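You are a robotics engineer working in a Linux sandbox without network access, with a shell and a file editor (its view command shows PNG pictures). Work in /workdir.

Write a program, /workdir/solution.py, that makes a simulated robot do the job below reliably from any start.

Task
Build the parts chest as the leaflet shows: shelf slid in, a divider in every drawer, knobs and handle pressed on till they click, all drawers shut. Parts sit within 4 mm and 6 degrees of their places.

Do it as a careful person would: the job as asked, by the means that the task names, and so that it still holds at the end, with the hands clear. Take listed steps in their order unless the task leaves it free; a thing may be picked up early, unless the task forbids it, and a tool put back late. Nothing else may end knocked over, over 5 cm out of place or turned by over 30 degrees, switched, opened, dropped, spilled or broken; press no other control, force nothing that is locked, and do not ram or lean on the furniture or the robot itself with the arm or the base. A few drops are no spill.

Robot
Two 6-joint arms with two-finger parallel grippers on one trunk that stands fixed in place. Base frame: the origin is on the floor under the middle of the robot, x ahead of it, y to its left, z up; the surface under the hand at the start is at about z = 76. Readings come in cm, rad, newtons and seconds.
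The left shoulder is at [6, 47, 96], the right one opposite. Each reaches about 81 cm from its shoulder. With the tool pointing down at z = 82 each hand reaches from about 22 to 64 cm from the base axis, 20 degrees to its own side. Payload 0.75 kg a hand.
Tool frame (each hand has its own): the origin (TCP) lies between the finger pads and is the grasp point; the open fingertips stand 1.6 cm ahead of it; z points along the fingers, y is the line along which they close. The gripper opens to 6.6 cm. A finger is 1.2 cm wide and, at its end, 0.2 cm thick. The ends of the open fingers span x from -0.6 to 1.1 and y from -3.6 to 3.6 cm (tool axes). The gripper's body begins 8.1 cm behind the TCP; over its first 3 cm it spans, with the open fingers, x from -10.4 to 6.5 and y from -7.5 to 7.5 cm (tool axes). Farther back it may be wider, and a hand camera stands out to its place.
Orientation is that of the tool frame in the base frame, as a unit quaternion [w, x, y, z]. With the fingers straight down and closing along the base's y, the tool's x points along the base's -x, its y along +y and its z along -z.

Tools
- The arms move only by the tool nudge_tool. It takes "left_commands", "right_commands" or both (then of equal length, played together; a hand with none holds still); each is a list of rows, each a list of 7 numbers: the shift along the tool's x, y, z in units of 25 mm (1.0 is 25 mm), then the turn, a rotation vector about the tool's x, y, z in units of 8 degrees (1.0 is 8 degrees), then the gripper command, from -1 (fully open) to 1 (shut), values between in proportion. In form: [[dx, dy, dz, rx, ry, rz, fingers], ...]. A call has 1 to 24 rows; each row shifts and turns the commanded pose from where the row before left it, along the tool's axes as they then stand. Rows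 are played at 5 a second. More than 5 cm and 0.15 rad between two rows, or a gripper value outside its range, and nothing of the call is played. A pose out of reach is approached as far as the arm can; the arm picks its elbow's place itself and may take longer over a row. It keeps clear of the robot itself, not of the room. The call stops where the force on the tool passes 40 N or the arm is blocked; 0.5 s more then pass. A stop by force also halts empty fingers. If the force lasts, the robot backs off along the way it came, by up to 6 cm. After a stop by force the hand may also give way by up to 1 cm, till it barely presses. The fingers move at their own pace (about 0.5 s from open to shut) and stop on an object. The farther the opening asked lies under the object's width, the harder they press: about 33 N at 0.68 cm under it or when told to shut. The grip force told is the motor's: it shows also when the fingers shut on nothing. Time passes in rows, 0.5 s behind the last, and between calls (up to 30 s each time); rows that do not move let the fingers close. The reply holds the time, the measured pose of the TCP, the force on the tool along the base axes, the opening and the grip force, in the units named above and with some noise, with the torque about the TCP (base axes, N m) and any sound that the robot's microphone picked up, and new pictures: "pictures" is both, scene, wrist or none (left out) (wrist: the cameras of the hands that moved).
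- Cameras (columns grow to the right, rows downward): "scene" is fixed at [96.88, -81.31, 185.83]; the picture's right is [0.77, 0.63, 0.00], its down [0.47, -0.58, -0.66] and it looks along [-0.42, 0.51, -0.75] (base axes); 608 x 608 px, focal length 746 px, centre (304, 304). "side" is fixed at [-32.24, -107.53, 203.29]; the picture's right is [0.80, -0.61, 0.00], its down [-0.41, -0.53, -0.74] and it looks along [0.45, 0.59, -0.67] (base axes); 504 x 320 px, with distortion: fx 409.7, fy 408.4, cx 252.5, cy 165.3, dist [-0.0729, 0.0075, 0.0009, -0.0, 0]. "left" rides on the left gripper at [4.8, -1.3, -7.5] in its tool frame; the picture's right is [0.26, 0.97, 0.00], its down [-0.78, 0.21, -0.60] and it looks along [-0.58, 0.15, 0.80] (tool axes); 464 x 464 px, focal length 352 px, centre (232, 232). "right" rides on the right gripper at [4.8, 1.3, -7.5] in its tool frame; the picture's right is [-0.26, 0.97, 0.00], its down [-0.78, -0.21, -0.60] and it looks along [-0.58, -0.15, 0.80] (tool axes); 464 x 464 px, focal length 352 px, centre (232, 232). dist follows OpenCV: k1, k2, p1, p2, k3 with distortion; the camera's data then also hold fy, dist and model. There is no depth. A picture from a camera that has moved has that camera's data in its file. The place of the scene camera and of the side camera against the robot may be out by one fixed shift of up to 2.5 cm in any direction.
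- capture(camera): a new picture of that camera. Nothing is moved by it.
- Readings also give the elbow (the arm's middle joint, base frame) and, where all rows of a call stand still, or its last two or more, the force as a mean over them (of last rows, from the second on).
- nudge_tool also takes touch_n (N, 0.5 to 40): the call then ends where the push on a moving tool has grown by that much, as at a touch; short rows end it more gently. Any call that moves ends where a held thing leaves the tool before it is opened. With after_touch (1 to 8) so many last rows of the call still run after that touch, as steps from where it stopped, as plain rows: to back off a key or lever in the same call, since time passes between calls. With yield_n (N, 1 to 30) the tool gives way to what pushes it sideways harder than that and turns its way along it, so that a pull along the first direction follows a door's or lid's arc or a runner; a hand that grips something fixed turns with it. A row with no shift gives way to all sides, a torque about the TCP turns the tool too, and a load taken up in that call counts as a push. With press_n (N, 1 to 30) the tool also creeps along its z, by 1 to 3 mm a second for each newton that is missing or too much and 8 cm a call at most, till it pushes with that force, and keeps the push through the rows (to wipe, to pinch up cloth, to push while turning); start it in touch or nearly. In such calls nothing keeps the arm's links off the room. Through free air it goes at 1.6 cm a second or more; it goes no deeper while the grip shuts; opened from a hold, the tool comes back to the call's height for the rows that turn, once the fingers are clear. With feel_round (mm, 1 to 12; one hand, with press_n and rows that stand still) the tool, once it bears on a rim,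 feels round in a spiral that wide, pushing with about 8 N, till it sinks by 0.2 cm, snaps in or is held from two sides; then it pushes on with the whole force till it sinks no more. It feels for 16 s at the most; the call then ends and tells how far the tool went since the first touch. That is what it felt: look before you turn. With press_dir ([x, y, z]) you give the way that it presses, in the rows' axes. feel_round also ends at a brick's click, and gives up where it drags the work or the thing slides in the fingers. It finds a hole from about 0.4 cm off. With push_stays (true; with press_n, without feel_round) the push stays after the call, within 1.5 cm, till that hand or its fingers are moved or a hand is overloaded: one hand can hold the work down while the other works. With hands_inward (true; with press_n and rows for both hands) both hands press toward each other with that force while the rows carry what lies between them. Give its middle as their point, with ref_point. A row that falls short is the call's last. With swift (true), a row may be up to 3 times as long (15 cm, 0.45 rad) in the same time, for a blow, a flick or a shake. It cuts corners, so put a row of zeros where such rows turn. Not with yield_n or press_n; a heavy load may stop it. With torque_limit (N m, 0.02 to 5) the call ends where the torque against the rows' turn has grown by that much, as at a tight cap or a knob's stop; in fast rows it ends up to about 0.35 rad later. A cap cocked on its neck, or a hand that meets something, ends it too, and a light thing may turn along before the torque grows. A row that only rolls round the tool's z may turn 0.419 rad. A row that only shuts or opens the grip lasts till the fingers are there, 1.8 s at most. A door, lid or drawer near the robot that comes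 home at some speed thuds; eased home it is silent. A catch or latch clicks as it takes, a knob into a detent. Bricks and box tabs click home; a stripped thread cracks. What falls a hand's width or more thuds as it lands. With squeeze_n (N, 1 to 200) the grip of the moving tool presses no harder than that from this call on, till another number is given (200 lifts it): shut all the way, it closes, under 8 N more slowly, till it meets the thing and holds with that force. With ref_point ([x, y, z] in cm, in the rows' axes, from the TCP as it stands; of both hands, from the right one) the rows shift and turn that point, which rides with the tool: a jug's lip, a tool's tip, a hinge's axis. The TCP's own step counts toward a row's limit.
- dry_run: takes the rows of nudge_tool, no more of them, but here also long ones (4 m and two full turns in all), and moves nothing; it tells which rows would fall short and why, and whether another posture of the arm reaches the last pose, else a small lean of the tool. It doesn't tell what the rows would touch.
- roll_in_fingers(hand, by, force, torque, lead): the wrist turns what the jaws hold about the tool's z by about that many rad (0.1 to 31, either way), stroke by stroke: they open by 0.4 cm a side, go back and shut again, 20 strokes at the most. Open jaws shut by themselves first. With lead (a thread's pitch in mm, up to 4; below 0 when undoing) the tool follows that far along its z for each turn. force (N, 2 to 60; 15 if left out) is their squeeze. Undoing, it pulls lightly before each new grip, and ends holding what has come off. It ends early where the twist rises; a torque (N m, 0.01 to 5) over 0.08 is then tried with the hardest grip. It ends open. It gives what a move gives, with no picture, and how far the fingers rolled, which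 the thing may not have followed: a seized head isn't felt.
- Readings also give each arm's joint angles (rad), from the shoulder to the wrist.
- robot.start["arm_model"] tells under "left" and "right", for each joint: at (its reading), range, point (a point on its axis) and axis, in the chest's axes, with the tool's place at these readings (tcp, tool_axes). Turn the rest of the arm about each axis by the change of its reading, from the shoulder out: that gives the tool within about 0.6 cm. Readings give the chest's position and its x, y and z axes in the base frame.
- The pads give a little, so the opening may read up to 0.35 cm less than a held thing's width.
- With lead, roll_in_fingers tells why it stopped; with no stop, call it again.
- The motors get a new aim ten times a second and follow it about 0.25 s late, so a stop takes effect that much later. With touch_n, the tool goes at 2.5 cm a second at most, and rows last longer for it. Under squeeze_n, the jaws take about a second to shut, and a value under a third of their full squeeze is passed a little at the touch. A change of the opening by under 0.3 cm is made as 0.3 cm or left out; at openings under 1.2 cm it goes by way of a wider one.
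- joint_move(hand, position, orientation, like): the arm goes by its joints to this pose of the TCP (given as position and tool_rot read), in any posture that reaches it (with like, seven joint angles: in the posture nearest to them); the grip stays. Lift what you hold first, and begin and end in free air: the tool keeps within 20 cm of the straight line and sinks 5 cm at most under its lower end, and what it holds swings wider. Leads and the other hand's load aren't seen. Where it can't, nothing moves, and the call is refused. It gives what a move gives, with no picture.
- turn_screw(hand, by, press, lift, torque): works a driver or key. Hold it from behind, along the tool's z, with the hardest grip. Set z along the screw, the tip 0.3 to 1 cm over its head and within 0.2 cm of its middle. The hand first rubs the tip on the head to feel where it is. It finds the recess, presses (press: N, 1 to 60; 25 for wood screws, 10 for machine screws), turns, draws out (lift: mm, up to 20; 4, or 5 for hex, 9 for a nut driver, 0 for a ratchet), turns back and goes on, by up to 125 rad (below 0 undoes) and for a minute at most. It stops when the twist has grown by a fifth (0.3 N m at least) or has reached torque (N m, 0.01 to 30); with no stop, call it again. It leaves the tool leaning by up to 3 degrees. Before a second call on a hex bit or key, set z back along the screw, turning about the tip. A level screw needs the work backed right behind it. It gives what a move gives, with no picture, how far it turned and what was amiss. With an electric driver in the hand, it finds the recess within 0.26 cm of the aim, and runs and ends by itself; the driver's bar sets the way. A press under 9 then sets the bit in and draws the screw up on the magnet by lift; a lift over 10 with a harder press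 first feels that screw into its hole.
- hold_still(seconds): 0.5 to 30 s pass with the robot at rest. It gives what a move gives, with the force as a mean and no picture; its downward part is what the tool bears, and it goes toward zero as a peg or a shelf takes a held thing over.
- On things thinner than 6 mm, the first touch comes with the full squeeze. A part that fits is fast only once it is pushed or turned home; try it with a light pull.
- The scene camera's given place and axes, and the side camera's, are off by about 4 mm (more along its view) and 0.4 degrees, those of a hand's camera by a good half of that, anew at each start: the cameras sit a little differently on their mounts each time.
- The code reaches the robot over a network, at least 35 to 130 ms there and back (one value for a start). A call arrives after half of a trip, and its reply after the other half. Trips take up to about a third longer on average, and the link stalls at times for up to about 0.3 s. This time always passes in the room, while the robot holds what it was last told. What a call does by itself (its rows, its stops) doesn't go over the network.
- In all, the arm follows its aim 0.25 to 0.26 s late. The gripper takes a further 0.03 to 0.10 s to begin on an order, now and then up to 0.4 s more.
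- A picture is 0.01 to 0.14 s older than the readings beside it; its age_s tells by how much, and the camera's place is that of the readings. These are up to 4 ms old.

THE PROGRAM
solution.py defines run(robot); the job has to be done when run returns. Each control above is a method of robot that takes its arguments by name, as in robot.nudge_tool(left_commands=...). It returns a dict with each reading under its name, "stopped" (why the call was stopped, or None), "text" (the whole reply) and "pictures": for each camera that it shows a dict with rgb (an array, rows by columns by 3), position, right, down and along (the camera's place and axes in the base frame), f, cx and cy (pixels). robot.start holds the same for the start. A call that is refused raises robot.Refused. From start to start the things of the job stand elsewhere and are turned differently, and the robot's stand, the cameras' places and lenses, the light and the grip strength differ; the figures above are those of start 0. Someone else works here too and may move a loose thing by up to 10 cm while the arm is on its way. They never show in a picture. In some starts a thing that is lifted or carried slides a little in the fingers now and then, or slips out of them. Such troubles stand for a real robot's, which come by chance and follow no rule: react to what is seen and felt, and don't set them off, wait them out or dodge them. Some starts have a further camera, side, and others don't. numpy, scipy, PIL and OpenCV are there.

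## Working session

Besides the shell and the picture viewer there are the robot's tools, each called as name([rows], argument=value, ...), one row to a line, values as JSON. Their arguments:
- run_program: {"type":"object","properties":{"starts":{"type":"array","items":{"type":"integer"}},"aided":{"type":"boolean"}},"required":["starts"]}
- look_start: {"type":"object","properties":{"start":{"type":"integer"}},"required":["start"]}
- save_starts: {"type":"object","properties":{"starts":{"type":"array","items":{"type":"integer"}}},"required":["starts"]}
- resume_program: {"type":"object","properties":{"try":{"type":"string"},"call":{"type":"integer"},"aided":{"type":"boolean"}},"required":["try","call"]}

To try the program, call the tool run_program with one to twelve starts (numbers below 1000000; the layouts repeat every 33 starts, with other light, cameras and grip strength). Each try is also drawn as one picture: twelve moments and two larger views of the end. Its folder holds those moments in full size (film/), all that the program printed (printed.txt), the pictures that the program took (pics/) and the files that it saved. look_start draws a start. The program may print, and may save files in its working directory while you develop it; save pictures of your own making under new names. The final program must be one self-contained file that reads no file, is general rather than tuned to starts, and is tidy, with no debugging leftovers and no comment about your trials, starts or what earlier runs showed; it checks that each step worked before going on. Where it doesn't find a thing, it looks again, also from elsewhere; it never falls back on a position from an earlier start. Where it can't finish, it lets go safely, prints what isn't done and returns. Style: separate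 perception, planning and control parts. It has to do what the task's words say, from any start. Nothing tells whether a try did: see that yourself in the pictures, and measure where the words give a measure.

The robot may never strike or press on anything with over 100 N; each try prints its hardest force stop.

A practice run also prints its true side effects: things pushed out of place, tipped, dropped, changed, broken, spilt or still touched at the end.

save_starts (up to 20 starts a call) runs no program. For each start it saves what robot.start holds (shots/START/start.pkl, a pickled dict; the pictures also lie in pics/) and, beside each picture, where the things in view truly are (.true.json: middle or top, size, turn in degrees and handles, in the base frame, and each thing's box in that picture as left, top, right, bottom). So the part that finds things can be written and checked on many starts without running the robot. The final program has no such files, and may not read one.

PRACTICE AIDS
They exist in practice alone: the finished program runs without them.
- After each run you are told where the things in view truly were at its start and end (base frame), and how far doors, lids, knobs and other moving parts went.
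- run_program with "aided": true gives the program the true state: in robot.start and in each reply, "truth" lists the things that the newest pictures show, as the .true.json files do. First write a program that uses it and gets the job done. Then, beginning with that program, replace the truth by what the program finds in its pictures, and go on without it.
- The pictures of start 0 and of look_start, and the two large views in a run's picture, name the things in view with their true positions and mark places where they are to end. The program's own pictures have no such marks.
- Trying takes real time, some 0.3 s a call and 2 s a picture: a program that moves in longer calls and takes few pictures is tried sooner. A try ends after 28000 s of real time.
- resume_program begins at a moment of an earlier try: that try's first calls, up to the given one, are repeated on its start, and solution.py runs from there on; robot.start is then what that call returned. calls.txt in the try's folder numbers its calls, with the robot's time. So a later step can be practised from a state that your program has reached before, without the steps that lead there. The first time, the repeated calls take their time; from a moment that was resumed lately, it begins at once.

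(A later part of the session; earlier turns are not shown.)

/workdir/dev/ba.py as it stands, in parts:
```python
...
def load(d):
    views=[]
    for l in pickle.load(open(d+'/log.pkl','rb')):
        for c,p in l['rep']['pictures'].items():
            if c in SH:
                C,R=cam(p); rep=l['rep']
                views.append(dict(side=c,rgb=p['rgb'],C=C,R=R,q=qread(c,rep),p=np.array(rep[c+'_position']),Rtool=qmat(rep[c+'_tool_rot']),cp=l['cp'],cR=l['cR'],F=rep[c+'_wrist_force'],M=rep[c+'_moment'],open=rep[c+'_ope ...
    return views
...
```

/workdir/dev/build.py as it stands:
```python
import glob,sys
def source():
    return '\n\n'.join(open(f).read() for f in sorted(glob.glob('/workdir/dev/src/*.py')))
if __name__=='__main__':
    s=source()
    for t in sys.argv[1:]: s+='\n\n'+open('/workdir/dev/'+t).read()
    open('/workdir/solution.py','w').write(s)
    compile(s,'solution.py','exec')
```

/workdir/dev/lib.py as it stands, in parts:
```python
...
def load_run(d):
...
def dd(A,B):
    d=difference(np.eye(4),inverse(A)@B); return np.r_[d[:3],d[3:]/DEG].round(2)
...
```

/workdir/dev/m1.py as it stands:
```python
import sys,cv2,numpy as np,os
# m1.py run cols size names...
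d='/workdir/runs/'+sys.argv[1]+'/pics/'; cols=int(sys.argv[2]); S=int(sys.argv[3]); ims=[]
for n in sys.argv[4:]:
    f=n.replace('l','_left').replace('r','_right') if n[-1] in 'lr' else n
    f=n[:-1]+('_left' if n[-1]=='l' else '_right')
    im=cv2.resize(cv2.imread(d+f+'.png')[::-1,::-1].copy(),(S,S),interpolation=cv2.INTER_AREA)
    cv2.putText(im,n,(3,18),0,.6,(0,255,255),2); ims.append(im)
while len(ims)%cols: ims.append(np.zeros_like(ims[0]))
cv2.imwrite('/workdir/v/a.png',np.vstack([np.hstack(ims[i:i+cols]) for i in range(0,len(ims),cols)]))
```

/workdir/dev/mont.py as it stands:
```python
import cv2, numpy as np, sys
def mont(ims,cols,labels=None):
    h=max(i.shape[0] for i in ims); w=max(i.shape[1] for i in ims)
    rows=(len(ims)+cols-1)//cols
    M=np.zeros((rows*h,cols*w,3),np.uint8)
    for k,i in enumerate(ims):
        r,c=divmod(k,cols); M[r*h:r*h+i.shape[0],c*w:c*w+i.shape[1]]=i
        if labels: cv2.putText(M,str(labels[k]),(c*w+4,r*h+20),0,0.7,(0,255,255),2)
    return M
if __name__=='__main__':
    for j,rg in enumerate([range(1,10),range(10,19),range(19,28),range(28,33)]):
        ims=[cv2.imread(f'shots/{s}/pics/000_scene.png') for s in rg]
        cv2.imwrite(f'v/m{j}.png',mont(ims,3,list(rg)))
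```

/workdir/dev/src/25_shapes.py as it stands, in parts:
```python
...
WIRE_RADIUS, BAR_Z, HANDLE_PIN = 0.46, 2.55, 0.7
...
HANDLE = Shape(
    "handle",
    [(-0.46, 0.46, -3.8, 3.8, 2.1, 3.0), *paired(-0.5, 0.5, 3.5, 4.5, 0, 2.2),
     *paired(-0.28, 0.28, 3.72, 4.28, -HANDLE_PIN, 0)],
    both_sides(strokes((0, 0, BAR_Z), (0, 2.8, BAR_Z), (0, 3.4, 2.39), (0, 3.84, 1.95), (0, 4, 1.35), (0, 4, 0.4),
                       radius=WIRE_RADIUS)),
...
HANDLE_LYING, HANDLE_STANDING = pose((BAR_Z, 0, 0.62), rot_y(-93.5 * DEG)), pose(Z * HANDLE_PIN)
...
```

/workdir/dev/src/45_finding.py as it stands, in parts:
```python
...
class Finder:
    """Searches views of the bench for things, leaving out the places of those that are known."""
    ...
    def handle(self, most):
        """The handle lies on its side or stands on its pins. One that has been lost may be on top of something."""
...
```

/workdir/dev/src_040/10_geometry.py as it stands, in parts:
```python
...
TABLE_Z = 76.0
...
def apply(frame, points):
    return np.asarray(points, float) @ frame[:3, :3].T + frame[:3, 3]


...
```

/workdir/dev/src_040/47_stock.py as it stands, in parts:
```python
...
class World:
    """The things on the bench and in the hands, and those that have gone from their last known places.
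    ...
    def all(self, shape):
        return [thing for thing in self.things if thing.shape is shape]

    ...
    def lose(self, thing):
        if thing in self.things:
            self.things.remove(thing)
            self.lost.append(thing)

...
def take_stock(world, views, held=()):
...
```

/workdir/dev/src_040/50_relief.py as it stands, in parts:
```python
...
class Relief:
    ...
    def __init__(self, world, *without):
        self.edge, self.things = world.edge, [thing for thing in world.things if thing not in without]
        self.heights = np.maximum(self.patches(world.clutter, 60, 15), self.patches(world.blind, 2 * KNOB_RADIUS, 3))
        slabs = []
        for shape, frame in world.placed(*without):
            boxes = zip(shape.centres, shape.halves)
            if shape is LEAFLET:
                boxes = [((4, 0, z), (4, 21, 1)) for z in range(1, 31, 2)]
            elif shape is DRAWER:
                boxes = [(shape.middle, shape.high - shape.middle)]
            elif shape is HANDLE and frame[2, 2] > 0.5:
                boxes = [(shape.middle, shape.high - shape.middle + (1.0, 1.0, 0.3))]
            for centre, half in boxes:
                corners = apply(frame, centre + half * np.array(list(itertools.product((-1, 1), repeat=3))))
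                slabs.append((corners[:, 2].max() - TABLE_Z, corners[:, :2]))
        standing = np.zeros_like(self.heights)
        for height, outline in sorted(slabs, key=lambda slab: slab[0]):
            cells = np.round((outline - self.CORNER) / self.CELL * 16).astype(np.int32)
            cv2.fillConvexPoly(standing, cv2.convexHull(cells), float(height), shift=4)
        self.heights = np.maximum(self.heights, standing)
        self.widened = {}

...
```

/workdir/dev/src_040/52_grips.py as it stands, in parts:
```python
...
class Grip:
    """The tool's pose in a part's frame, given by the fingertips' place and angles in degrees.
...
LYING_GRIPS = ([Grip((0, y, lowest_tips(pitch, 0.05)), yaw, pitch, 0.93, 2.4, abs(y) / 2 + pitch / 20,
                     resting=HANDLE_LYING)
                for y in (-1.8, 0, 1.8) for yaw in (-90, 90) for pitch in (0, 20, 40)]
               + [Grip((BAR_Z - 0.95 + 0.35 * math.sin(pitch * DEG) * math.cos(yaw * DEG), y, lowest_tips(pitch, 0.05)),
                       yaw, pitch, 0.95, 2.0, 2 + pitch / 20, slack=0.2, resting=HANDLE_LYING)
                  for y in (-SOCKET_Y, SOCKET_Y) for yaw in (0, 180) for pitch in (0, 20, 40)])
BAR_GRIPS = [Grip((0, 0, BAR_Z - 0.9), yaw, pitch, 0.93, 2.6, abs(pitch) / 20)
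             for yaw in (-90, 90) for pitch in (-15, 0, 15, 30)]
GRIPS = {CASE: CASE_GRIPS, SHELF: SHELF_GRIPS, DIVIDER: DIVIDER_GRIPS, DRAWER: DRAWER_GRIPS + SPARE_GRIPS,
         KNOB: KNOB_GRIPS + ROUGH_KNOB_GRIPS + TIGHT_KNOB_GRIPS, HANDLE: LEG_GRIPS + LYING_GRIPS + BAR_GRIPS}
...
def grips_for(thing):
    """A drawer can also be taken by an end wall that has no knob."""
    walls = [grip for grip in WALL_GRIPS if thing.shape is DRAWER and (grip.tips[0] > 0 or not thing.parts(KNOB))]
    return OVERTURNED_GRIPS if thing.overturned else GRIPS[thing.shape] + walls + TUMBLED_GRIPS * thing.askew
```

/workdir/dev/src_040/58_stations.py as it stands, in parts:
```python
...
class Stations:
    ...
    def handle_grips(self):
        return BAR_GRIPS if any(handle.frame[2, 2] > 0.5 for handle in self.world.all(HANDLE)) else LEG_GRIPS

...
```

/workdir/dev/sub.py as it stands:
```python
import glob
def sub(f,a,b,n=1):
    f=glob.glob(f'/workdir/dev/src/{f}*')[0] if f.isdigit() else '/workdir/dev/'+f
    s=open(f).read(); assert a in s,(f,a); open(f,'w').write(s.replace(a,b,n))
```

View /workdir/v/a.png

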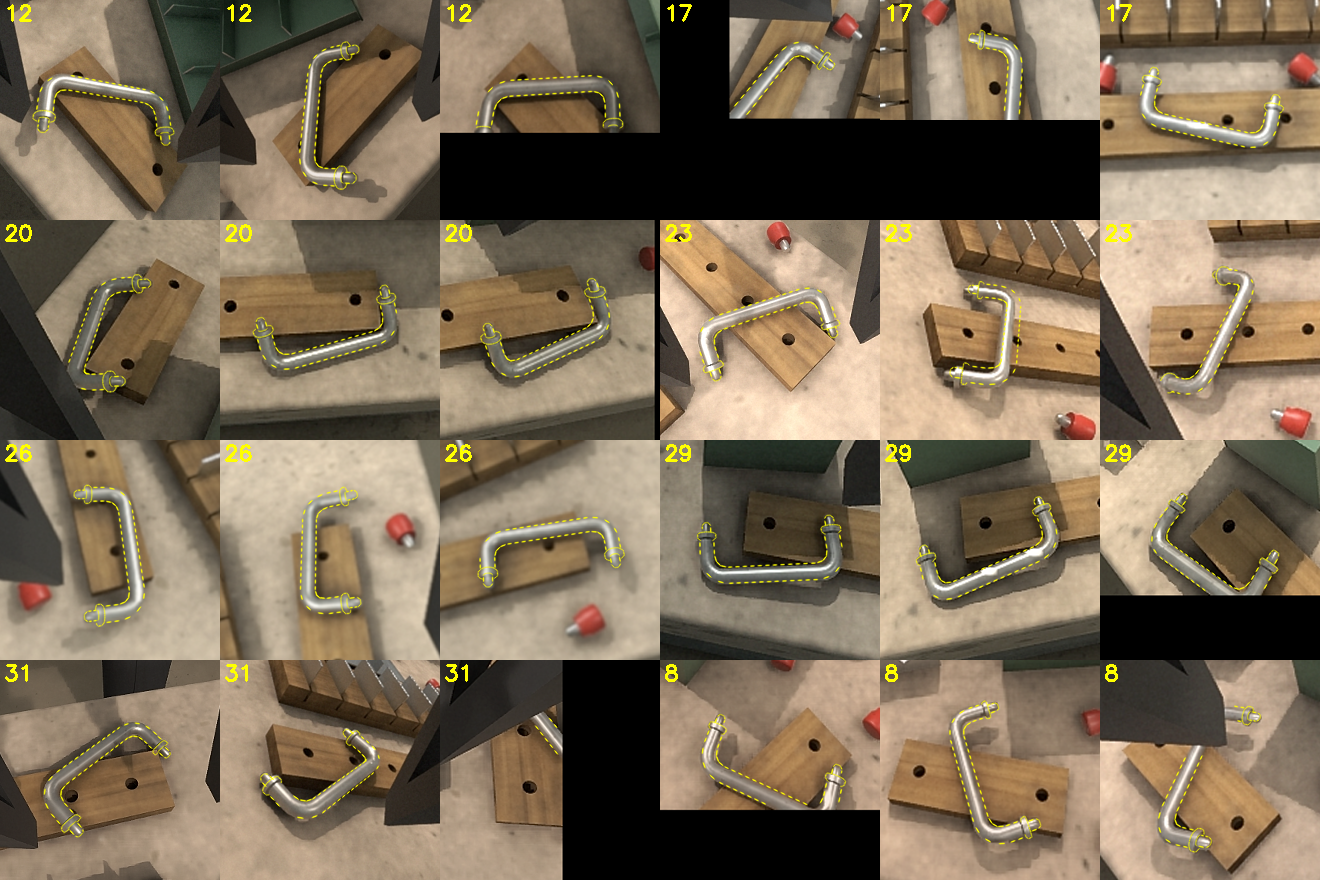

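```bash
cd /workdir/dev; cat > ed.py <<'EOF'
from sub import sub
sub('52','''BAR_GRIPS = [Grip((0, 0, BAR_Z - 0.9)''','''# For a handle that leans on something
PROPPED_GRIPS = [Grip(grip.tips + 0.25 * Z, grip.yaw, grip.pitch, grip.width, grip.opening, grip.cost + 4,
                      slack=grip.slack, resting=HANDLE_LYING) for grip in LYING_GRIPS]
BAR_GRIPS = [Grip((0, 0, BAR_Z - 0.9)''')
sub('52','''    """A drawer can also be taken by an end wall that has no knob."""
''','''    """A drawer can also be taken by an end wall that has no knob."""
    if thing.shape is HANDLE and apply(thing.frame, thing.shape.middle)[2] > TABLE_Z + 0.8:
        return GRIPS[HANDLE] + PROPPED_GRIPS
''')
sub('58','handle.frame[2, 2] > 0.5','handle.frame[2, 2] > 0.8')
sub('50','shape is HANDLE and frame[2, 2] > 0.5','shape is HANDLE and frame[2, 2] > 0.8')
EOF
python3 ed.py; python3 t_prop.py /workdir/runs/041_* | grep -a up; cat > t_prop2.py <<'EOF'
from lib import *
import lib
from multiprocessing import Pool
def one(d):
    D,arms,V=load_run(d); views=V['tour'][:24]
    w=World(); take_stock(w,views); H=w.all(HANDLE)
    if not H: return d+' none at start'
    H=H[0]; w.lose(H); f=Finder(views,w); out=[]
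    lib.log=lambda *a: out.append(a)
    r=f.handle(1); fits=sorted([a for a in out if a[0]=='handles'][0][1],key=lambda x:-x[1])
    far=[(a.round(1),s,c) for a,s,c in fits if np.linalg.norm(a[:2]-H.frame[:2,3])>4]
    lev=[s for a,s,c in fits if abs(a[2]-76.62)<0.002][:1]; pr=[s for a,s,c in fits if abs(a[2]-76.62)>=0.002][:1]
    return f'{d[-12:]} diff {dd(H.frame,r[0])} level {lev} propped {pr} far {far[:1]} mid {apply(H.frame,HANDLE.middle)[2]:.2f}'
if __name__=='__main__':
    for t in Pool(4).map(one,sys.argv[1:]): print(t)
EOF
time python3 t_prop2.py /workdir/runs/041_* /workdir/runs/037_*
```

```text
    up [ 1.   -0.02 -0.1 ] level [] grips 38 best 6.2
    up [ 0.99  0.01 -0.14] level [(array([ 44.9, -34.6,  76.6, 164.4,  93.5]), 0.73)] grips 54 best 4.5
    up [ 0.83 -0.   -0.56] level [(array([  40.4,  -17. ,   76.6, -167.8,   93.5]), 0.71)] grips 9 best 6.4
    up [0.89 0.01 0.45] level [] grips 10 best 1.2
    up [ 0.98  0.01 -0.18] level [(array([ 41.9, -53. ,  76.6,  -8.7,  93.5]), 0.78)] grips 40 best 1.3
    up [ 0.99 -0.16 -0.03] level [(array([  41.4,   -0.9,   76.6, -167.7,   93.5]), 0.81)] grips 12 best 8.1
    up [ 0.98 -0.15  0.16] level [] grips 47 best 4.0
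    up [ 1.    0.   -0.05] level [(array([ 43.1,   3.5,  76.6, 117.8,  93.5]), 0.73)] grips 62 best 1.2
/041_start12 diff [ 0.   -0.    0.    0.02  0.   -0.  ] level [0.91] propped [0.86] far [] mid 76.55
/041_start15 diff [-0.    0.    0.    0.    0.   -0.02] level [] propped [0.94] far [(array([ 65.6,  -2.2,  76.7, -11.3,   0. ]), 0.69, 17)] mid 77.85
/041_start17 diff [ 0.   -0.    0.    0.01  0.   -0.  ] level [0.94] propped [0.89] far [(array([ 60.7, -34.2,  76.7, -13.9,   0. ]), 0.67, 265)] mid 76.55
/041_start20 diff [ 0.   -0.01  0.   -0.    0.    0.  ] level [0.91] propped [0.87] far [] mid 76.55
/041_start23 diff [-0.    0.   -0.   -0.02 -0.    0.  ] level [0.96] propped [0.91] far [] mid 76.55
/041_start26 diff [-0.    0.   -0.    0.01 -0.   -0.  ] level [0.88] propped [0.83] far [] mid 76.55
/041_start29 diff [ 0.   -0.    0.    0.02  0.   -0.  ] level [0.97] propped [0.91] far [] mid 76.55
s/041_start3 diff [-0.    0.   -0.   -0.01 -0.    0.  ] level [0.95] propped [0.86] far [(array([68. , 41. , 77.3, -6.9, 92.4]), 0.67, 106)] mid 76.55
/041_start31 diff [ 0. -0.  0.  0. -0. -0.] level [0.93] propped [0.89] far [] mid 76.55
s/041_start8 diff [ 0.   -0.01  0.   -0.02  0.    0.  ] level [0.91] propped [0.71] far [(array([70.6, -1.7, 76.7, 38.3, 77.5]), 0.71, 71)] mid 76.55
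037_start436 diff [ 0.   -0.    0.   -0.01 -0.    0.  ] level [0.97] propped [0.91] far [(array([ 60.8,   5. ,  77.7, -92. ,  90.7]), 0.63, 131)] mid 76.55
037_start437 diff [ 0.    0.    0.    0.03  0.   -0.  ] level [0.93] propped [0.71] far [(array([61.8,  4. , 76.7, 30.2,  0. ]), 0.71, 54)] mid 76.55
037_start438 diff [-0.    0.   -0.    0.02  0.   -0.  ] level [0.94] propped [0.89] far [] mid 76.55
037_start439 diff [-0.    0.   -0.   -0.01 -0.    0.  ] level [0.91] propped [0.87] far [] mid 76.55
037_start440 diff [-0.   -0.   -0.    0.01 -0.   -0.  ] level [0.92] propped [] far [] mid 76.55
037_start441 diff [-0.   -0.   -0.   -0.02  0.    0.  ] level [0.94] propped [0.91] far [(array([ 67.7, -37.9,  76.6,  -1.2,  93.5]), 0.6, 280)] mid 76.55
037_start442 diff [ 0.    0.    0.   -0.01  0.    0.  ] level [0.95] propped [0.89] far [(array([ 68.3, -22.8,  76.6, 166.8,  93.5]), 0.64, 73)] mid 76.55
037_start443 diff [ 0.   -0.    0.   -0.01 -0.    0.  ] level [0.93] propped [0.91] far [(array([  44.2,   22.3,   76.6, -105.9,   93.5]), 0.63, 108)] mid 76.55
037_start444 diff [ 0.   -0.    0.    0.    0.    0.01] level [0.77] propped [0.94] far [(array([64.1,  6.8, 76.6, -0.7, 93.5]), 0.77, 105)] mid 77.85
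037_start445 diff [-0.  0. -0.  0.  0. -0.] level [0.97] propped [0.92] far [(array([ 47.2,  22.5,  76.6, -84.7,  93.5]), 0.6, 116)] mid 76.55
037_start446 diff [ 0.  0.  0.  0. -0. -0.] level [0.93] propped [0.88] far [(array([ 60.8, -32.4,  76.7, -12.4,   0. ]), 0.63, 258)] mid 76.55
037_start447 diff [ 0. -0.  0. -0.  0.  0.] level [0.88] propped [0.84] far [] mid 76.55
real	1m48.722s
user	3m30.065s
sys	0m1.272s
```

```bash
cd /workdir/dev; python3 build.py devtail.py e13.py; cat > t_regroup.py <<'EOF'
import sys,glob,os,json,numpy as np
for d in sys.argv[1:]:
    P={}
    for f in glob.glob(d+'/pics/*.json'):
        n,c=os.path.basename(f)[:-5].split('_')
        if c in('left','right'): P.setdefault(int(n),{})[c]=json.load(open(f))['position']
    N=sorted(P); out=[]
    for i,n in enumerate(N):
        hi=lambda k:any(p[2]>100 and abs(p[1])<70 for p in P[k].values())
        if i+9<len(N) and N[i+9]-n<22 and all(hi(k) for k in N[i:i+6]) and (not out or n-out[-1][0]>30): out.append((n,N[max(0,i-3):i]))
    print(d[-3:],' '.join(f'{n}' for n,_ in out))
EOF
python3 t_regroup.py /workdir/runs/040_*
```

```text
448 117 660 692
449 111
450 73 176 1739 1883
451 87 186
452 122 403
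453 108
454 142 263 367
455 105 1022 1271 1523 1708 1743 1780 1815 1854 1889
456 85
457 88 1276
458 110 311 1040
459 120 1341 1582 1830
```

run_program(starts=[45,50,53,56,62,64,41,59], aided=true)

```text
start 45: the program ran to its end; ended at 337 s after 143 calls; force stops 0; side effects: none; picture: runs/042_start45/film.png
truly, at the start (base frame, cm): chest case middle [53.9, -5.8, 81.3], turned -123.0 degrees; ribbed shelf middle [64.4, -42.1, 78.3], turned 89.0 degrees; small steel drawer middle [47.1, 28.8, 77.8], turned -92.0 degrees; drawer divider middle [53.0, -26.8, 78.4], turned -88.0 degrees; small steel drawer middle [47.2, 21.4, 77.8], turned -91.0 degrees; drawer divider middle [53.1, -30.0, 78.4], turned -88.0 degrees; small steel drawer middle [46.5, 9.7, 77.8], turned -72.0 degrees; drawer divider middle [53.2, -33.2, 78.4], turned -88.0 degrees; small steel drawer middle [66.7, 33.1, 77.8], turned -77.0 degrees; drawer divider middle [53.3, -36.4, 78.4], turned -88.0 degrees; small steel drawer middle [58.9, 20.6, 77.8], turned -92.0 degrees; drawer divider middle [53.4, -39.6, 78.4], turned -88.0 degrees; small steel drawer middle [58.8, 13.1, 77.8], turned -88.0 degrees; drawer divider middle [53.5, -42.8, 78.4], turned -88.0 degrees; red knob middle [36.4, -45.5, 76.8], turned 109.0 degrees; red knob middle [46.6, -50.8, 76.8], turned 89.0 degrees
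truly, at the end (base frame, cm): chest case middle [53.9, -5.8, 81.3], turned -123.0 degrees; ribbed shelf middle [64.4, -42.1, 78.3], turned 89.0 degrees; small steel drawer middle [47.1, 28.8, 77.8], turned -92.0 degrees; drawer divider middle [53.0, -26.8, 78.4], turned -88.0 degrees; small steel drawer middle [47.2, 21.4, 77.8], turned -91.0 degrees; drawer divider middle [53.1, -30.0, 78.4], turned -88.0 degrees; small steel drawer middle [46.5, 9.7, 77.8], turned -72.0 degrees; drawer divider middle [53.2, -33.2, 78.4], turned -88.0 degrees; small steel drawer middle [66.7, 33.1, 77.8], turned -77.0 degrees; drawer divider middle [53.3, -36.4, 78.4], turned -88.0 degrees; small steel drawer middle [58.9, 20.6, 77.8], turned -92.0 degrees; drawer divider middle [53.4, -39.6, 78.4], turned -88.0 degrees; small steel drawer middle [58.8, 13.1, 77.8], turned -88.0 degrees; drawer divider middle [53.5, -42.8, 78.4], turned -88.0 degrees; red knob middle [36.4, -45.5, 76.8], turned 109.0 degrees; red knob middle [46.6, -50.8, 76.8], turned 89.0 degrees
fitted after 0 failures [False]
143 calls

start 50: the program ran to its end; ended at 369 s after 132 calls; force stops 0; side effects: none; picture: runs/042_start50/film.png
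truly, at the start (base frame, cm): chest case middle [53.1, -6.0, 81.3], turned 100.0 degrees; ribbed shelf middle [67.4, -30.9, 77.8], turned -106.0 degrees; small steel drawer middle [44.4, 29.8, 77.8], turned -79.0 degrees; drawer divider middle [52.2, -25.5, 78.4], turned -90.0 degrees; small steel drawer middle [44.2, 21.2, 77.8], turned -89.0 degrees; drawer divider middle [52.2, -28.7, 78.4], turned -90.0 degrees; small steel drawer middle [44.1, 11.2, 77.8], turned -118.0 degrees; drawer divider middle [52.2, -31.9, 78.4], turned -90.0 degrees; small steel drawer middle [57.8, 31.9, 77.8], turned -68.0 degrees; drawer divider middle [52.2, -35.1, 78.4], turned -90.0 degrees; small steel drawer middle [59.8, 22.9, 77.8], turned -84.0 degrees; drawer divider middle [52.2, -38.3, 78.4], turned -90.0 degrees; small steel drawer middle [59.5, 14.6, 77.8], turned -81.0 degrees; drawer divider middle [52.2, -41.5, 78.4], turned -90.0 degrees; red knob middle [58.0, -20.8, 76.8], turned 176.0 degrees; red knob middle [47.0, -27.6, 76.8], turned -122.0 degrees
truly, at the end (base frame, cm): chest case middle [53.1, -6.0, 81.3], turned 100.0 degrees; ribbed shelf middle [67.4, -30.9, 77.8], turned -106.0 degrees; small steel drawer middle [44.4, 29.8, 77.8], turned -79.0 degrees; drawer divider middle [52.2, -25.5, 78.4], turned -90.0 degrees; small steel drawer middle [44.2, 21.2, 77.8], turned -89.0 degrees; drawer divider middle [52.2, -28.7, 78.4], turned -90.0 degrees; small steel drawer middle [44.1, 11.2, 77.8], turned -118.0 degrees; drawer divider middle [52.2, -31.9, 78.4], turned -90.0 degrees; small steel drawer middle [57.8, 31.9, 77.8], turned -68.0 degrees; drawer divider middle [52.2, -35.1, 78.4], turned -90.0 degrees; small steel drawer middle [59.8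, 22.9, 77.8], turned -84.0 degrees; drawer divider middle [52.2, -38.3, 78.4], turned -90.0 degrees; small steel drawer middle [59.5, 14.6, 77.8], turned -81.0 degrees; drawer divider middle [52.2, -41.5, 78.4], turned -90.0 degrees; red knob middle [58.0, -20.8, 76.8], turned 176.0 degrees; red knob middle [47.0, -27.6, 76.8], turned -122.0 degrees
stopped in row 3 (right hand): the held thing left the tool; the commanded pose is now the measured one
fitted after 1 failures [False]
132 calls

start 53: the program ran to its end; ended at 287 s after 118 calls; force stops 0; side effects: none; picture: runs/042_start53/film.png
truly, at the start (base frame, cm): chest case middle [52.3, -23.3, 81.3], turned 89.0 degrees; ribbed shelf middle [63.1, -46.1, 78.3], turned -97.0 degrees; small steel drawer middle [46.6, 24.2, 77.8], turned -85.0 degrees; drawer divider middle [53.1, -36.2, 78.4], turned -99.0 degrees; small steel drawer middle [41.6, 11.0, 77.8], turned -91.0 degrees; drawer divider middle [52.6, -39.3, 78.4], turned -99.0 degrees; small steel drawer middle [46.2, 3.6, 77.8], turned -93.0 degrees; drawer divider middle [52.1, -42.5, 78.4], turned -99.0 degrees; small steel drawer middle [70.7, 21.7, 77.8], turned -114.0 degrees; drawer divider middle [51.6, -45.6, 78.4], turned -99.0 degrees; small steel drawer middle [56.8, 15.9, 77.8], turned -73.0 degrees; drawer divider middle [51.1, -48.8, 78.4], turned -99.0 degrees; small steel drawer middle [57.4, 4.1, 77.8], turned -108.0 degrees; drawer divider middle [50.5, -52.0, 78.4], turned -99.0 degrees; red knob middle [50.2, -63.9, 76.8], turned -106.0 degrees; red knob middle [43.1, -27.4, 76.8], turned 157.0 degrees
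truly, at the end (base frame, cm): chest case middle [52.4, -23.3, 81.3], turned 89.0 degrees; ribbed shelf middle [63.1, -46.1, 78.3], turned -97.0 degrees; small steel drawer middle [46.6, 24.2, 77.8], turned -85.0 degrees; drawer divider middle [53.1, -36.2, 78.4], turned -99.0 degrees; small steel drawer middle [41.6, 11.0, 77.8], turned -91.0 degrees; drawer divider middle [52.6, -39.3, 78.4], turned -99.0 degrees; small steel drawer middle [46.2, 3.6, 77.8], turned -93.0 degrees; drawer divider middle [52.1, -42.5, 78.4], turned -99.0 degrees; small steel drawer middle [70.7, 21.7, 77.8], turned -114.0 degrees; drawer divider middle [51.6, -45.6, 78.4], turned -99.0 degrees; small steel drawer middle [56.8, 15.9, 77.8], turned -73.0 degrees; drawer divider middle [51.1, -48.8, 78.4], turned -99.0 degrees; small steel drawer middle [57.4, 4.1, 77.8], turned -108.0 degrees; drawer divider middle [50.5, -52.0, 78.4], turned -99.0 degrees; red knob middle [50.2, -63.9, 76.8], turned -106.0 degrees; red knob middle [43.1, -27.4, 76.8], turned 157.0 degrees
fitted after 0 failures [False]
118 calls

start 56: the program ran to its end; ended at 323 s after 126 calls; force stops 0; side effects: none; picture: runs/042_start56/film.png
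truly, at the start (base frame, cm): chest case middle [57.2, -4.6, 81.3], turned 77.0 degrees; ribbed shelf middle [66.5, -35.0, 78.3], turned -100.0 degrees; small steel drawer middle [47.9, 29.1, 77.8], turned -99.0 degrees; drawer divider middle [53.5, -27.2, 78.4], turned -89.0 degrees; small steel drawer middle [45.6, 21.2, 77.8], turned -93.0 degrees; drawer divider middle [53.5, -30.4, 78.4], turned -89.0 degrees; small steel drawer middle [41.3, 7.9, 77.8], turned -94.0 degrees; drawer divider middle [53.6, -33.6, 78.4], turned -89.0 degrees; small steel drawer middle [60.0, 32.3, 77.8], turned -86.0 degrees; drawer divider middle [53.6, -36.8, 78.4], turned -89.0 degrees; small steel drawer middle [61.2, 23.9, 77.8], turned -89.0 degrees; drawer divider middle [53.7, -40.0, 78.4], turned -89.0 degrees; small steel drawer middle [60.0, 12.0, 77.8], turned -124.0 degrees; drawer divider middle [53.8, -43.2, 78.4], turned -89.0 degrees; red knob middle [37.4, -30.3, 76.8], turned 171.0 degrees; red knob middle [64.0, -21.6, 76.8], turned 147.0 degrees
truly, at the end (base frame, cm): chest case middle [56.9, -4.7, 81.3], turned 78.0 degrees; ribbed shelf middle [66.5, -35.0, 78.3], turned -100.0 degrees; small steel drawer middle [47.9, 29.1, 77.8], turned -99.0 degrees; drawer divider middle [53.5, -27.2, 78.4], turned -89.0 degrees; small steel drawer middle [45.6, 21.2, 77.8], turned -93.0 degrees; drawer divider middle [53.5, -30.4, 78.4], turned -89.0 degrees; small steel drawer middle [41.3, 7.9, 77.8], turned -94.0 degrees; drawer divider middle [53.6, -33.6, 78.4], turned -89.0 degrees; small steel drawer middle [60.0, 32.3, 77.8], turned -86.0 degrees; drawer divider middle [53.6, -36.8, 78.4], turned -89.0 degrees; small steel drawer middle [61.2, 23.9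, 77.8], turned -89.0 degrees; drawer divider middle [53.7, -40.0, 78.4], turned -89.0 degrees; small steel drawer middle [60.0, 12.0, 77.8], turned -124.0 degrees; drawer divider middle [53.8, -43.2, 78.4], turned -89.0 degrees; red knob middle [37.4, -30.3, 76.8], turned 171.0 degrees; red knob middle [64.0, -21.6, 76.8], turned 147.0 degrees
fitted after 0 failures [False]
126 calls

start 62: the program ran to its end; ended at 371 s after 175 calls; force stops 0; side effects: none; picture: runs/042_start62/film.png
truly, at the start (base frame, cm): chest case middle [54.2, 0.5, 81.3], turned -174.0 degrees; ribbed shelf middle [65.2, -47.3, 77.7], turned 98.0 degrees; small steel drawer middle [47.7, 34.7, 77.8], turned -57.0 degrees; drawer divider middle [52.8, -27.7, 78.4], turned -92.0 degrees; small steel drawer middle [46.1, 21.7, 77.8], turned -82.0 degrees; drawer divider middle [52.7, -30.9, 78.4], turned -92.0 degrees; small steel drawer middle [44.8, 12.0, 77.8], turned -81.0 degrees; drawer divider middle [52.6, -34.1, 78.4], turned -92.0 degrees; small steel drawer middle [65.7, 34.2, 77.8], turned -53.0 degrees; drawer divider middle [52.4, -37.3, 78.4], turned -92.0 degrees; small steel drawer middle [59.6, 22.4, 77.8], turned -77.0 degrees; drawer divider middle [52.3, -40.5, 78.4], turned -92.0 degrees; small steel drawer middle [57.8, 11.7, 77.8], turned -84.0 degrees; drawer divider middle [52.2, -43.7, 78.4], turned -92.0 degrees; red knob middle [37.4, -33.0, 76.8], turned -71.0 degrees; red knob middle [63.3, -9.6, 76.8], turned -174.0 degrees
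truly, at the end (base frame, cm): chest case middle [54.2, 0.1, 81.3], turned -176.0 degrees; ribbed shelf middle [65.2, -47.3, 77.7], turned 98.0 degrees; small steel drawer middle [47.7, 34.7, 77.8], turned -57.0 degrees; drawer divider middle [52.8, -27.7, 78.4], turned -92.0 degrees; small steel drawer middle [46.1, 21.7, 77.8], turned -82.0 degrees; drawer divider middle [52.7, -30.9, 78.4], turned -92.0 degrees; small steel drawer middle [44.8, 12.0, 77.8], turned -81.0 degrees; drawer divider middle [52.6, -34.1, 78.4], turned -92.0 degrees; small steel drawer middle [65.7, 34.2, 77.8], turned -53.0 degrees; drawer divider middle [52.4, -37.3, 78.4], turned -92.0 degrees; small steel drawer middle [59.6, 22.4, 77.8], turned -77.0 degrees; drawer divider middle [52.3, -40.5, 78.4], turned -92.0 degrees; small steel drawer middle [57.8, 11.7, 77.8], turned -84.0 degrees; drawer divider middle [52.2, -43.7, 78.4], turned -92.0 degrees; red knob middle [37.4, -33.0, 76.8], turned -71.0 degrees; red knob middle [63.3, -9.6, 76.8], turned -174.0 degrees
fitted after 0 failures [False]
175 calls

start 64: the program ran to its end; ended at 321 s after 126 calls; force stops 0; side effects: none; picture: runs/042_start64/film.png
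truly, at the start (base frame, cm): chest case middle [59.3, 9.5, 81.3], turned -91.0 degrees; ribbed shelf middle [61.2, -23.7, 78.3], turned -88.0 degrees; small steel drawer middle [45.0, 42.1, 77.8], turned -129.0 degrees; drawer divider middle [52.2, -15.5, 78.4], turned -90.0 degrees; small steel drawer middle [46.4, 32.4, 77.8], turned -90.0 degrees; drawer divider middle [52.2, -18.7, 78.4], turned -90.0 degrees; small steel drawer middle [43.6, 21.8, 77.8], turned -64.0 degrees; drawer divider middle [52.2, -21.9, 78.4], turned -90.0 degrees; small steel drawer middle [58.2, 42.7, 77.8], turned -104.0 degrees; drawer divider middle [52.2, -25.1, 78.4], turned -90.0 degrees; small steel drawer middle [59.7, 30.3, 77.8], turned -98.0 degrees; drawer divider middle [52.2, -28.3, 78.4], turned -90.0 degrees; small steel drawer middle [58.4, 22.9, 77.8], turned -90.0 degrees; drawer divider middle [52.2, -31.5, 78.4], turned -90.0 degrees; red knob middle [61.3, -41.2, 76.9], turned 14.0 degrees; red knob middle [43.7, -3.5, 76.8], turned -92.0 degrees
truly, at the end (base frame, cm): chest case middle [59.4, 9.5, 81.3], turned -90.0 degrees; ribbed shelf middle [61.2, -23.7, 78.3], turned -88.0 degrees; small steel drawer middle [45.0, 42.1, 77.8], turned -129.0 degrees; drawer divider middle [52.2, -15.5, 78.4], turned -90.0 degrees; small steel drawer middle [46.4, 32.4, 77.8], turned -90.0 degrees; drawer divider middle [52.2, -18.7, 78.4], turned -90.0 degrees; small steel drawer middle [43.6, 21.8, 77.8], turned -64.0 degrees; drawer divider middle [52.2, -21.9, 78.4], turned -90.0 degrees; small steel drawer middle [58.2, 42.7, 77.8], turned -104.0 degrees; drawer divider middle [52.2, -25.1, 78.4], turned -90.0 degrees; small steel drawer middle [59.7, 30.3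, 77.8], turned -98.0 degrees; drawer divider middle [52.2, -28.3, 78.4], turned -90.0 degrees; small steel drawer middle [58.4, 22.9, 77.8], turned -90.0 degrees; drawer divider middle [52.2, -31.5, 78.4], turned -90.0 degrees; red knob middle [61.3, -41.2, 76.9], turned 14.0 degrees; red knob middle [43.7, -3.5, 76.8], turned -92.0 degrees
fitted after 0 failures [False]
126 calls

start 41: the program ran to its end; ended at 298 s after 125 calls; force stops 0; side effects: none; picture: runs/042_start41/film.png
truly, at the start (base frame, cm): chest case middle [56.9, -1.9, 81.3], turned 105.0 degrees; ribbed shelf middle [67.3, -23.1, 77.7], turned 19.0 degrees; small steel drawer middle [45.5, 42.0, 77.8], turned -73.0 degrees; drawer divider middle [50.1, -18.0, 78.4], turned -88.0 degrees; small steel drawer middle [42.0, 32.9, 77.8], turned -106.0 degrees; drawer divider middle [50.2, -21.2, 78.4], turned -88.0 degrees; small steel drawer middle [53.0, 13.9, 77.8], turned -68.0 degrees; drawer divider middle [50.3, -24.4, 78.4], turned -88.0 degrees; small steel drawer middle [62.5, 40.9, 77.8], turned -91.0 degrees; drawer divider middle [50.4, -27.6, 78.4], turned -88.0 degrees; small steel drawer middle [58.1, 32.3, 77.8], turned -86.0 degrees; drawer divider middle [50.5, -30.8, 78.4], turned -88.0 degrees; small steel drawer middle [54.2, 25.1, 77.8], turned -87.0 degrees; drawer divider middle [50.6, -34.0, 78.4], turned -88.0 degrees; red knob middle [39.6, -4.1, 76.8], turned 166.0 degrees; red knob middle [47.5, -2.3, 76.8], turned -167.0 degrees
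truly, at the end (base frame, cm): chest case middle [56.0, -5.6, 81.3], turned 76.0 degrees; ribbed shelf middle [67.3, -23.1, 77.7], turned 19.0 degrees; small steel drawer middle [45.5, 42.0, 77.8], turned -73.0 degrees; drawer divider middle [50.1, -18.0, 78.4], turned -88.0 degrees; small steel drawer middle [42.0, 32.9, 77.8], turned -106.0 degrees; drawer divider middle [50.2, -21.2, 78.4], turned -88.0 degrees; small steel drawer middle [53.0, 13.9, 77.8], turned -68.0 degrees; drawer divider middle [50.3, -24.4, 78.4], turned -88.0 degrees; small steel drawer middle [62.5, 40.9, 77.8], turned -91.0 degrees; drawer divider middle [50.4, -27.6, 78.4], turned -88.0 degrees; small steel drawer middle [58.1, 32.3, 77.8], turned -86.0 degrees; drawer divider middle [50.5, -30.8, 78.4], turned -88.0 degrees; small steel drawer middle [54.2, 25.1, 77.8], turned -87.0 degrees; drawer divider middle [50.6, -34.0, 78.4], turned -88.0 degrees; red knob middle [39.6, -4.1, 76.8], turned 166.0 degrees; red knob middle [47.5, -2.3, 76.8], turned -167.0 degrees
fitted after 0 failures [False]
125 calls

start 59: the program ran to its end; ended at 324 s after 139 calls; force stops 0; side effects: none; picture: runs/042_start59/film.png
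truly, at the start (base frame, cm): chest case middle [55.4, -14.9, 81.3], turned -98.0 degrees; ribbed shelf middle [63.0, -45.0, 78.3], turned -90.0 degrees; small steel drawer middle [45.0, 25.1, 77.8], turned -59.0 degrees; drawer divider middle [50.7, -39.3, 78.4], turned -80.0 degrees; small steel drawer middle [44.3, 13.5, 77.8], turned -77.0 degrees; drawer divider middle [51.2, -42.4, 78.4], turned -80.0 degrees; small steel drawer middle [41.8, -1.1, 77.8], turned -88.0 degrees; drawer divider middle [51.8, -45.6, 78.4], turned -80.0 degrees; small steel drawer middle [63.7, 24.2, 77.8], turned -103.0 degrees; drawer divider middle [52.4, -48.7, 78.4], turned -80.0 degrees; small steel drawer middle [56.4, 13.2, 77.8], turned -92.0 degrees; drawer divider middle [52.9, -51.9, 78.4], turned -80.0 degrees; small steel drawer middle [54.8, 2.3, 77.8], turned -94.0 degrees; drawer divider middle [53.5, -55.0, 78.4], turned -80.0 degrees; red knob middle [42.1, -24.9, 76.8], turned 102.0 degrees; red knob middle [37.8, -53.9, 76.8], turned -152.0 degrees
truly, at the end (base frame, cm): chest case middle [55.4, -14.9, 81.3], turned -98.0 degrees; ribbed shelf middle [63.0, -45.0, 78.3], turned -90.0 degrees; small steel drawer middle [45.0, 25.1, 77.8], turned -59.0 degrees; drawer divider middle [50.7, -39.3, 78.4], turned -80.0 degrees; small steel drawer middle [44.3, 13.5, 77.8], turned -77.0 degrees; drawer divider middle [51.2, -42.4, 78.4], turned -80.0 degrees; small steel drawer middle [41.8, -1.1, 77.8], turned -88.0 degrees; drawer divider middle [51.8, -45.6, 78.4], turned -80.0 degrees; small steel drawer middle [63.7, 24.2, 77.8], turned -103.0 degrees; drawer divider middle [52.4, -48.7, 78.4], turned -80.0 degrees; small steel drawer middle [56.4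, 13.2, 77.8], turned -92.0 degrees; drawer divider middle [52.9, -51.9, 78.4], turned -80.0 degrees; small steel drawer middle [54.8, 2.3, 77.8], turned -94.0 degrees; drawer divider middle [53.5, -55.0, 78.4], turned -80.0 degrees; red knob middle [42.1, -24.9, 76.8], turned 102.0 degrees; red knob middle [37.8, -53.9, 76.8], turned -152.0 degrees
fitted after 0 failures [False]
139 calls
```

```bash
cd /workdir/dev; L=$(ls /workdir/runs/040_start450/pics | grep png | sort -n | awk -F_ '$1>1680' | sed 's/_left.png/l/;s/_right.png/r/' | tr '\n' ' '); echo $L; python3 m1.py 040_start450 6 225 $(echo $L | tr ' ' '\n' | awk '($1+0<1740)||($1+0>1765 && $1+0<1884)||($1+0>1905)' | head -42)
```

```text
1681l 1689l 1693l 1701l 1710l 1712l 1719l 1724l 1726l 1732l 1736l 1739l 1739r 1741l 1741r 1743l 1743r 1744l 1744r 1745l 1745r 1748l 1748r 1750l 1750r 1752l 1752r 1754l 1754r 1755l 1755r 1756l 1756r 1758l 1758r 1761l 1765l 1773l 1777l 1785l 1794l 1796l 1801l 1807l 1808l 1812l 1816l 1820l 1825l 1830l 1832l 1837l 1842l 1844r 1848r 1858r 1876r 1880r 1883l 1883r 1885l 1885r 1887l 1887r 1888l 1888r 1889l 1889r 1891l 1891r 1893l 1893r 1895l 1895r 1897l 1897r 1898l 1898r 1899l 1899r 1902l 1902r 1908l 1911r 1913l 1914l 1916r 1918l 1919l 1920l 1924l 1930l 1936l 1936r 1937l 1937r 1944l 1944r 1948l 1948r 1957r 1973r 1975l 1976l 1978r 1981l 1982l
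```

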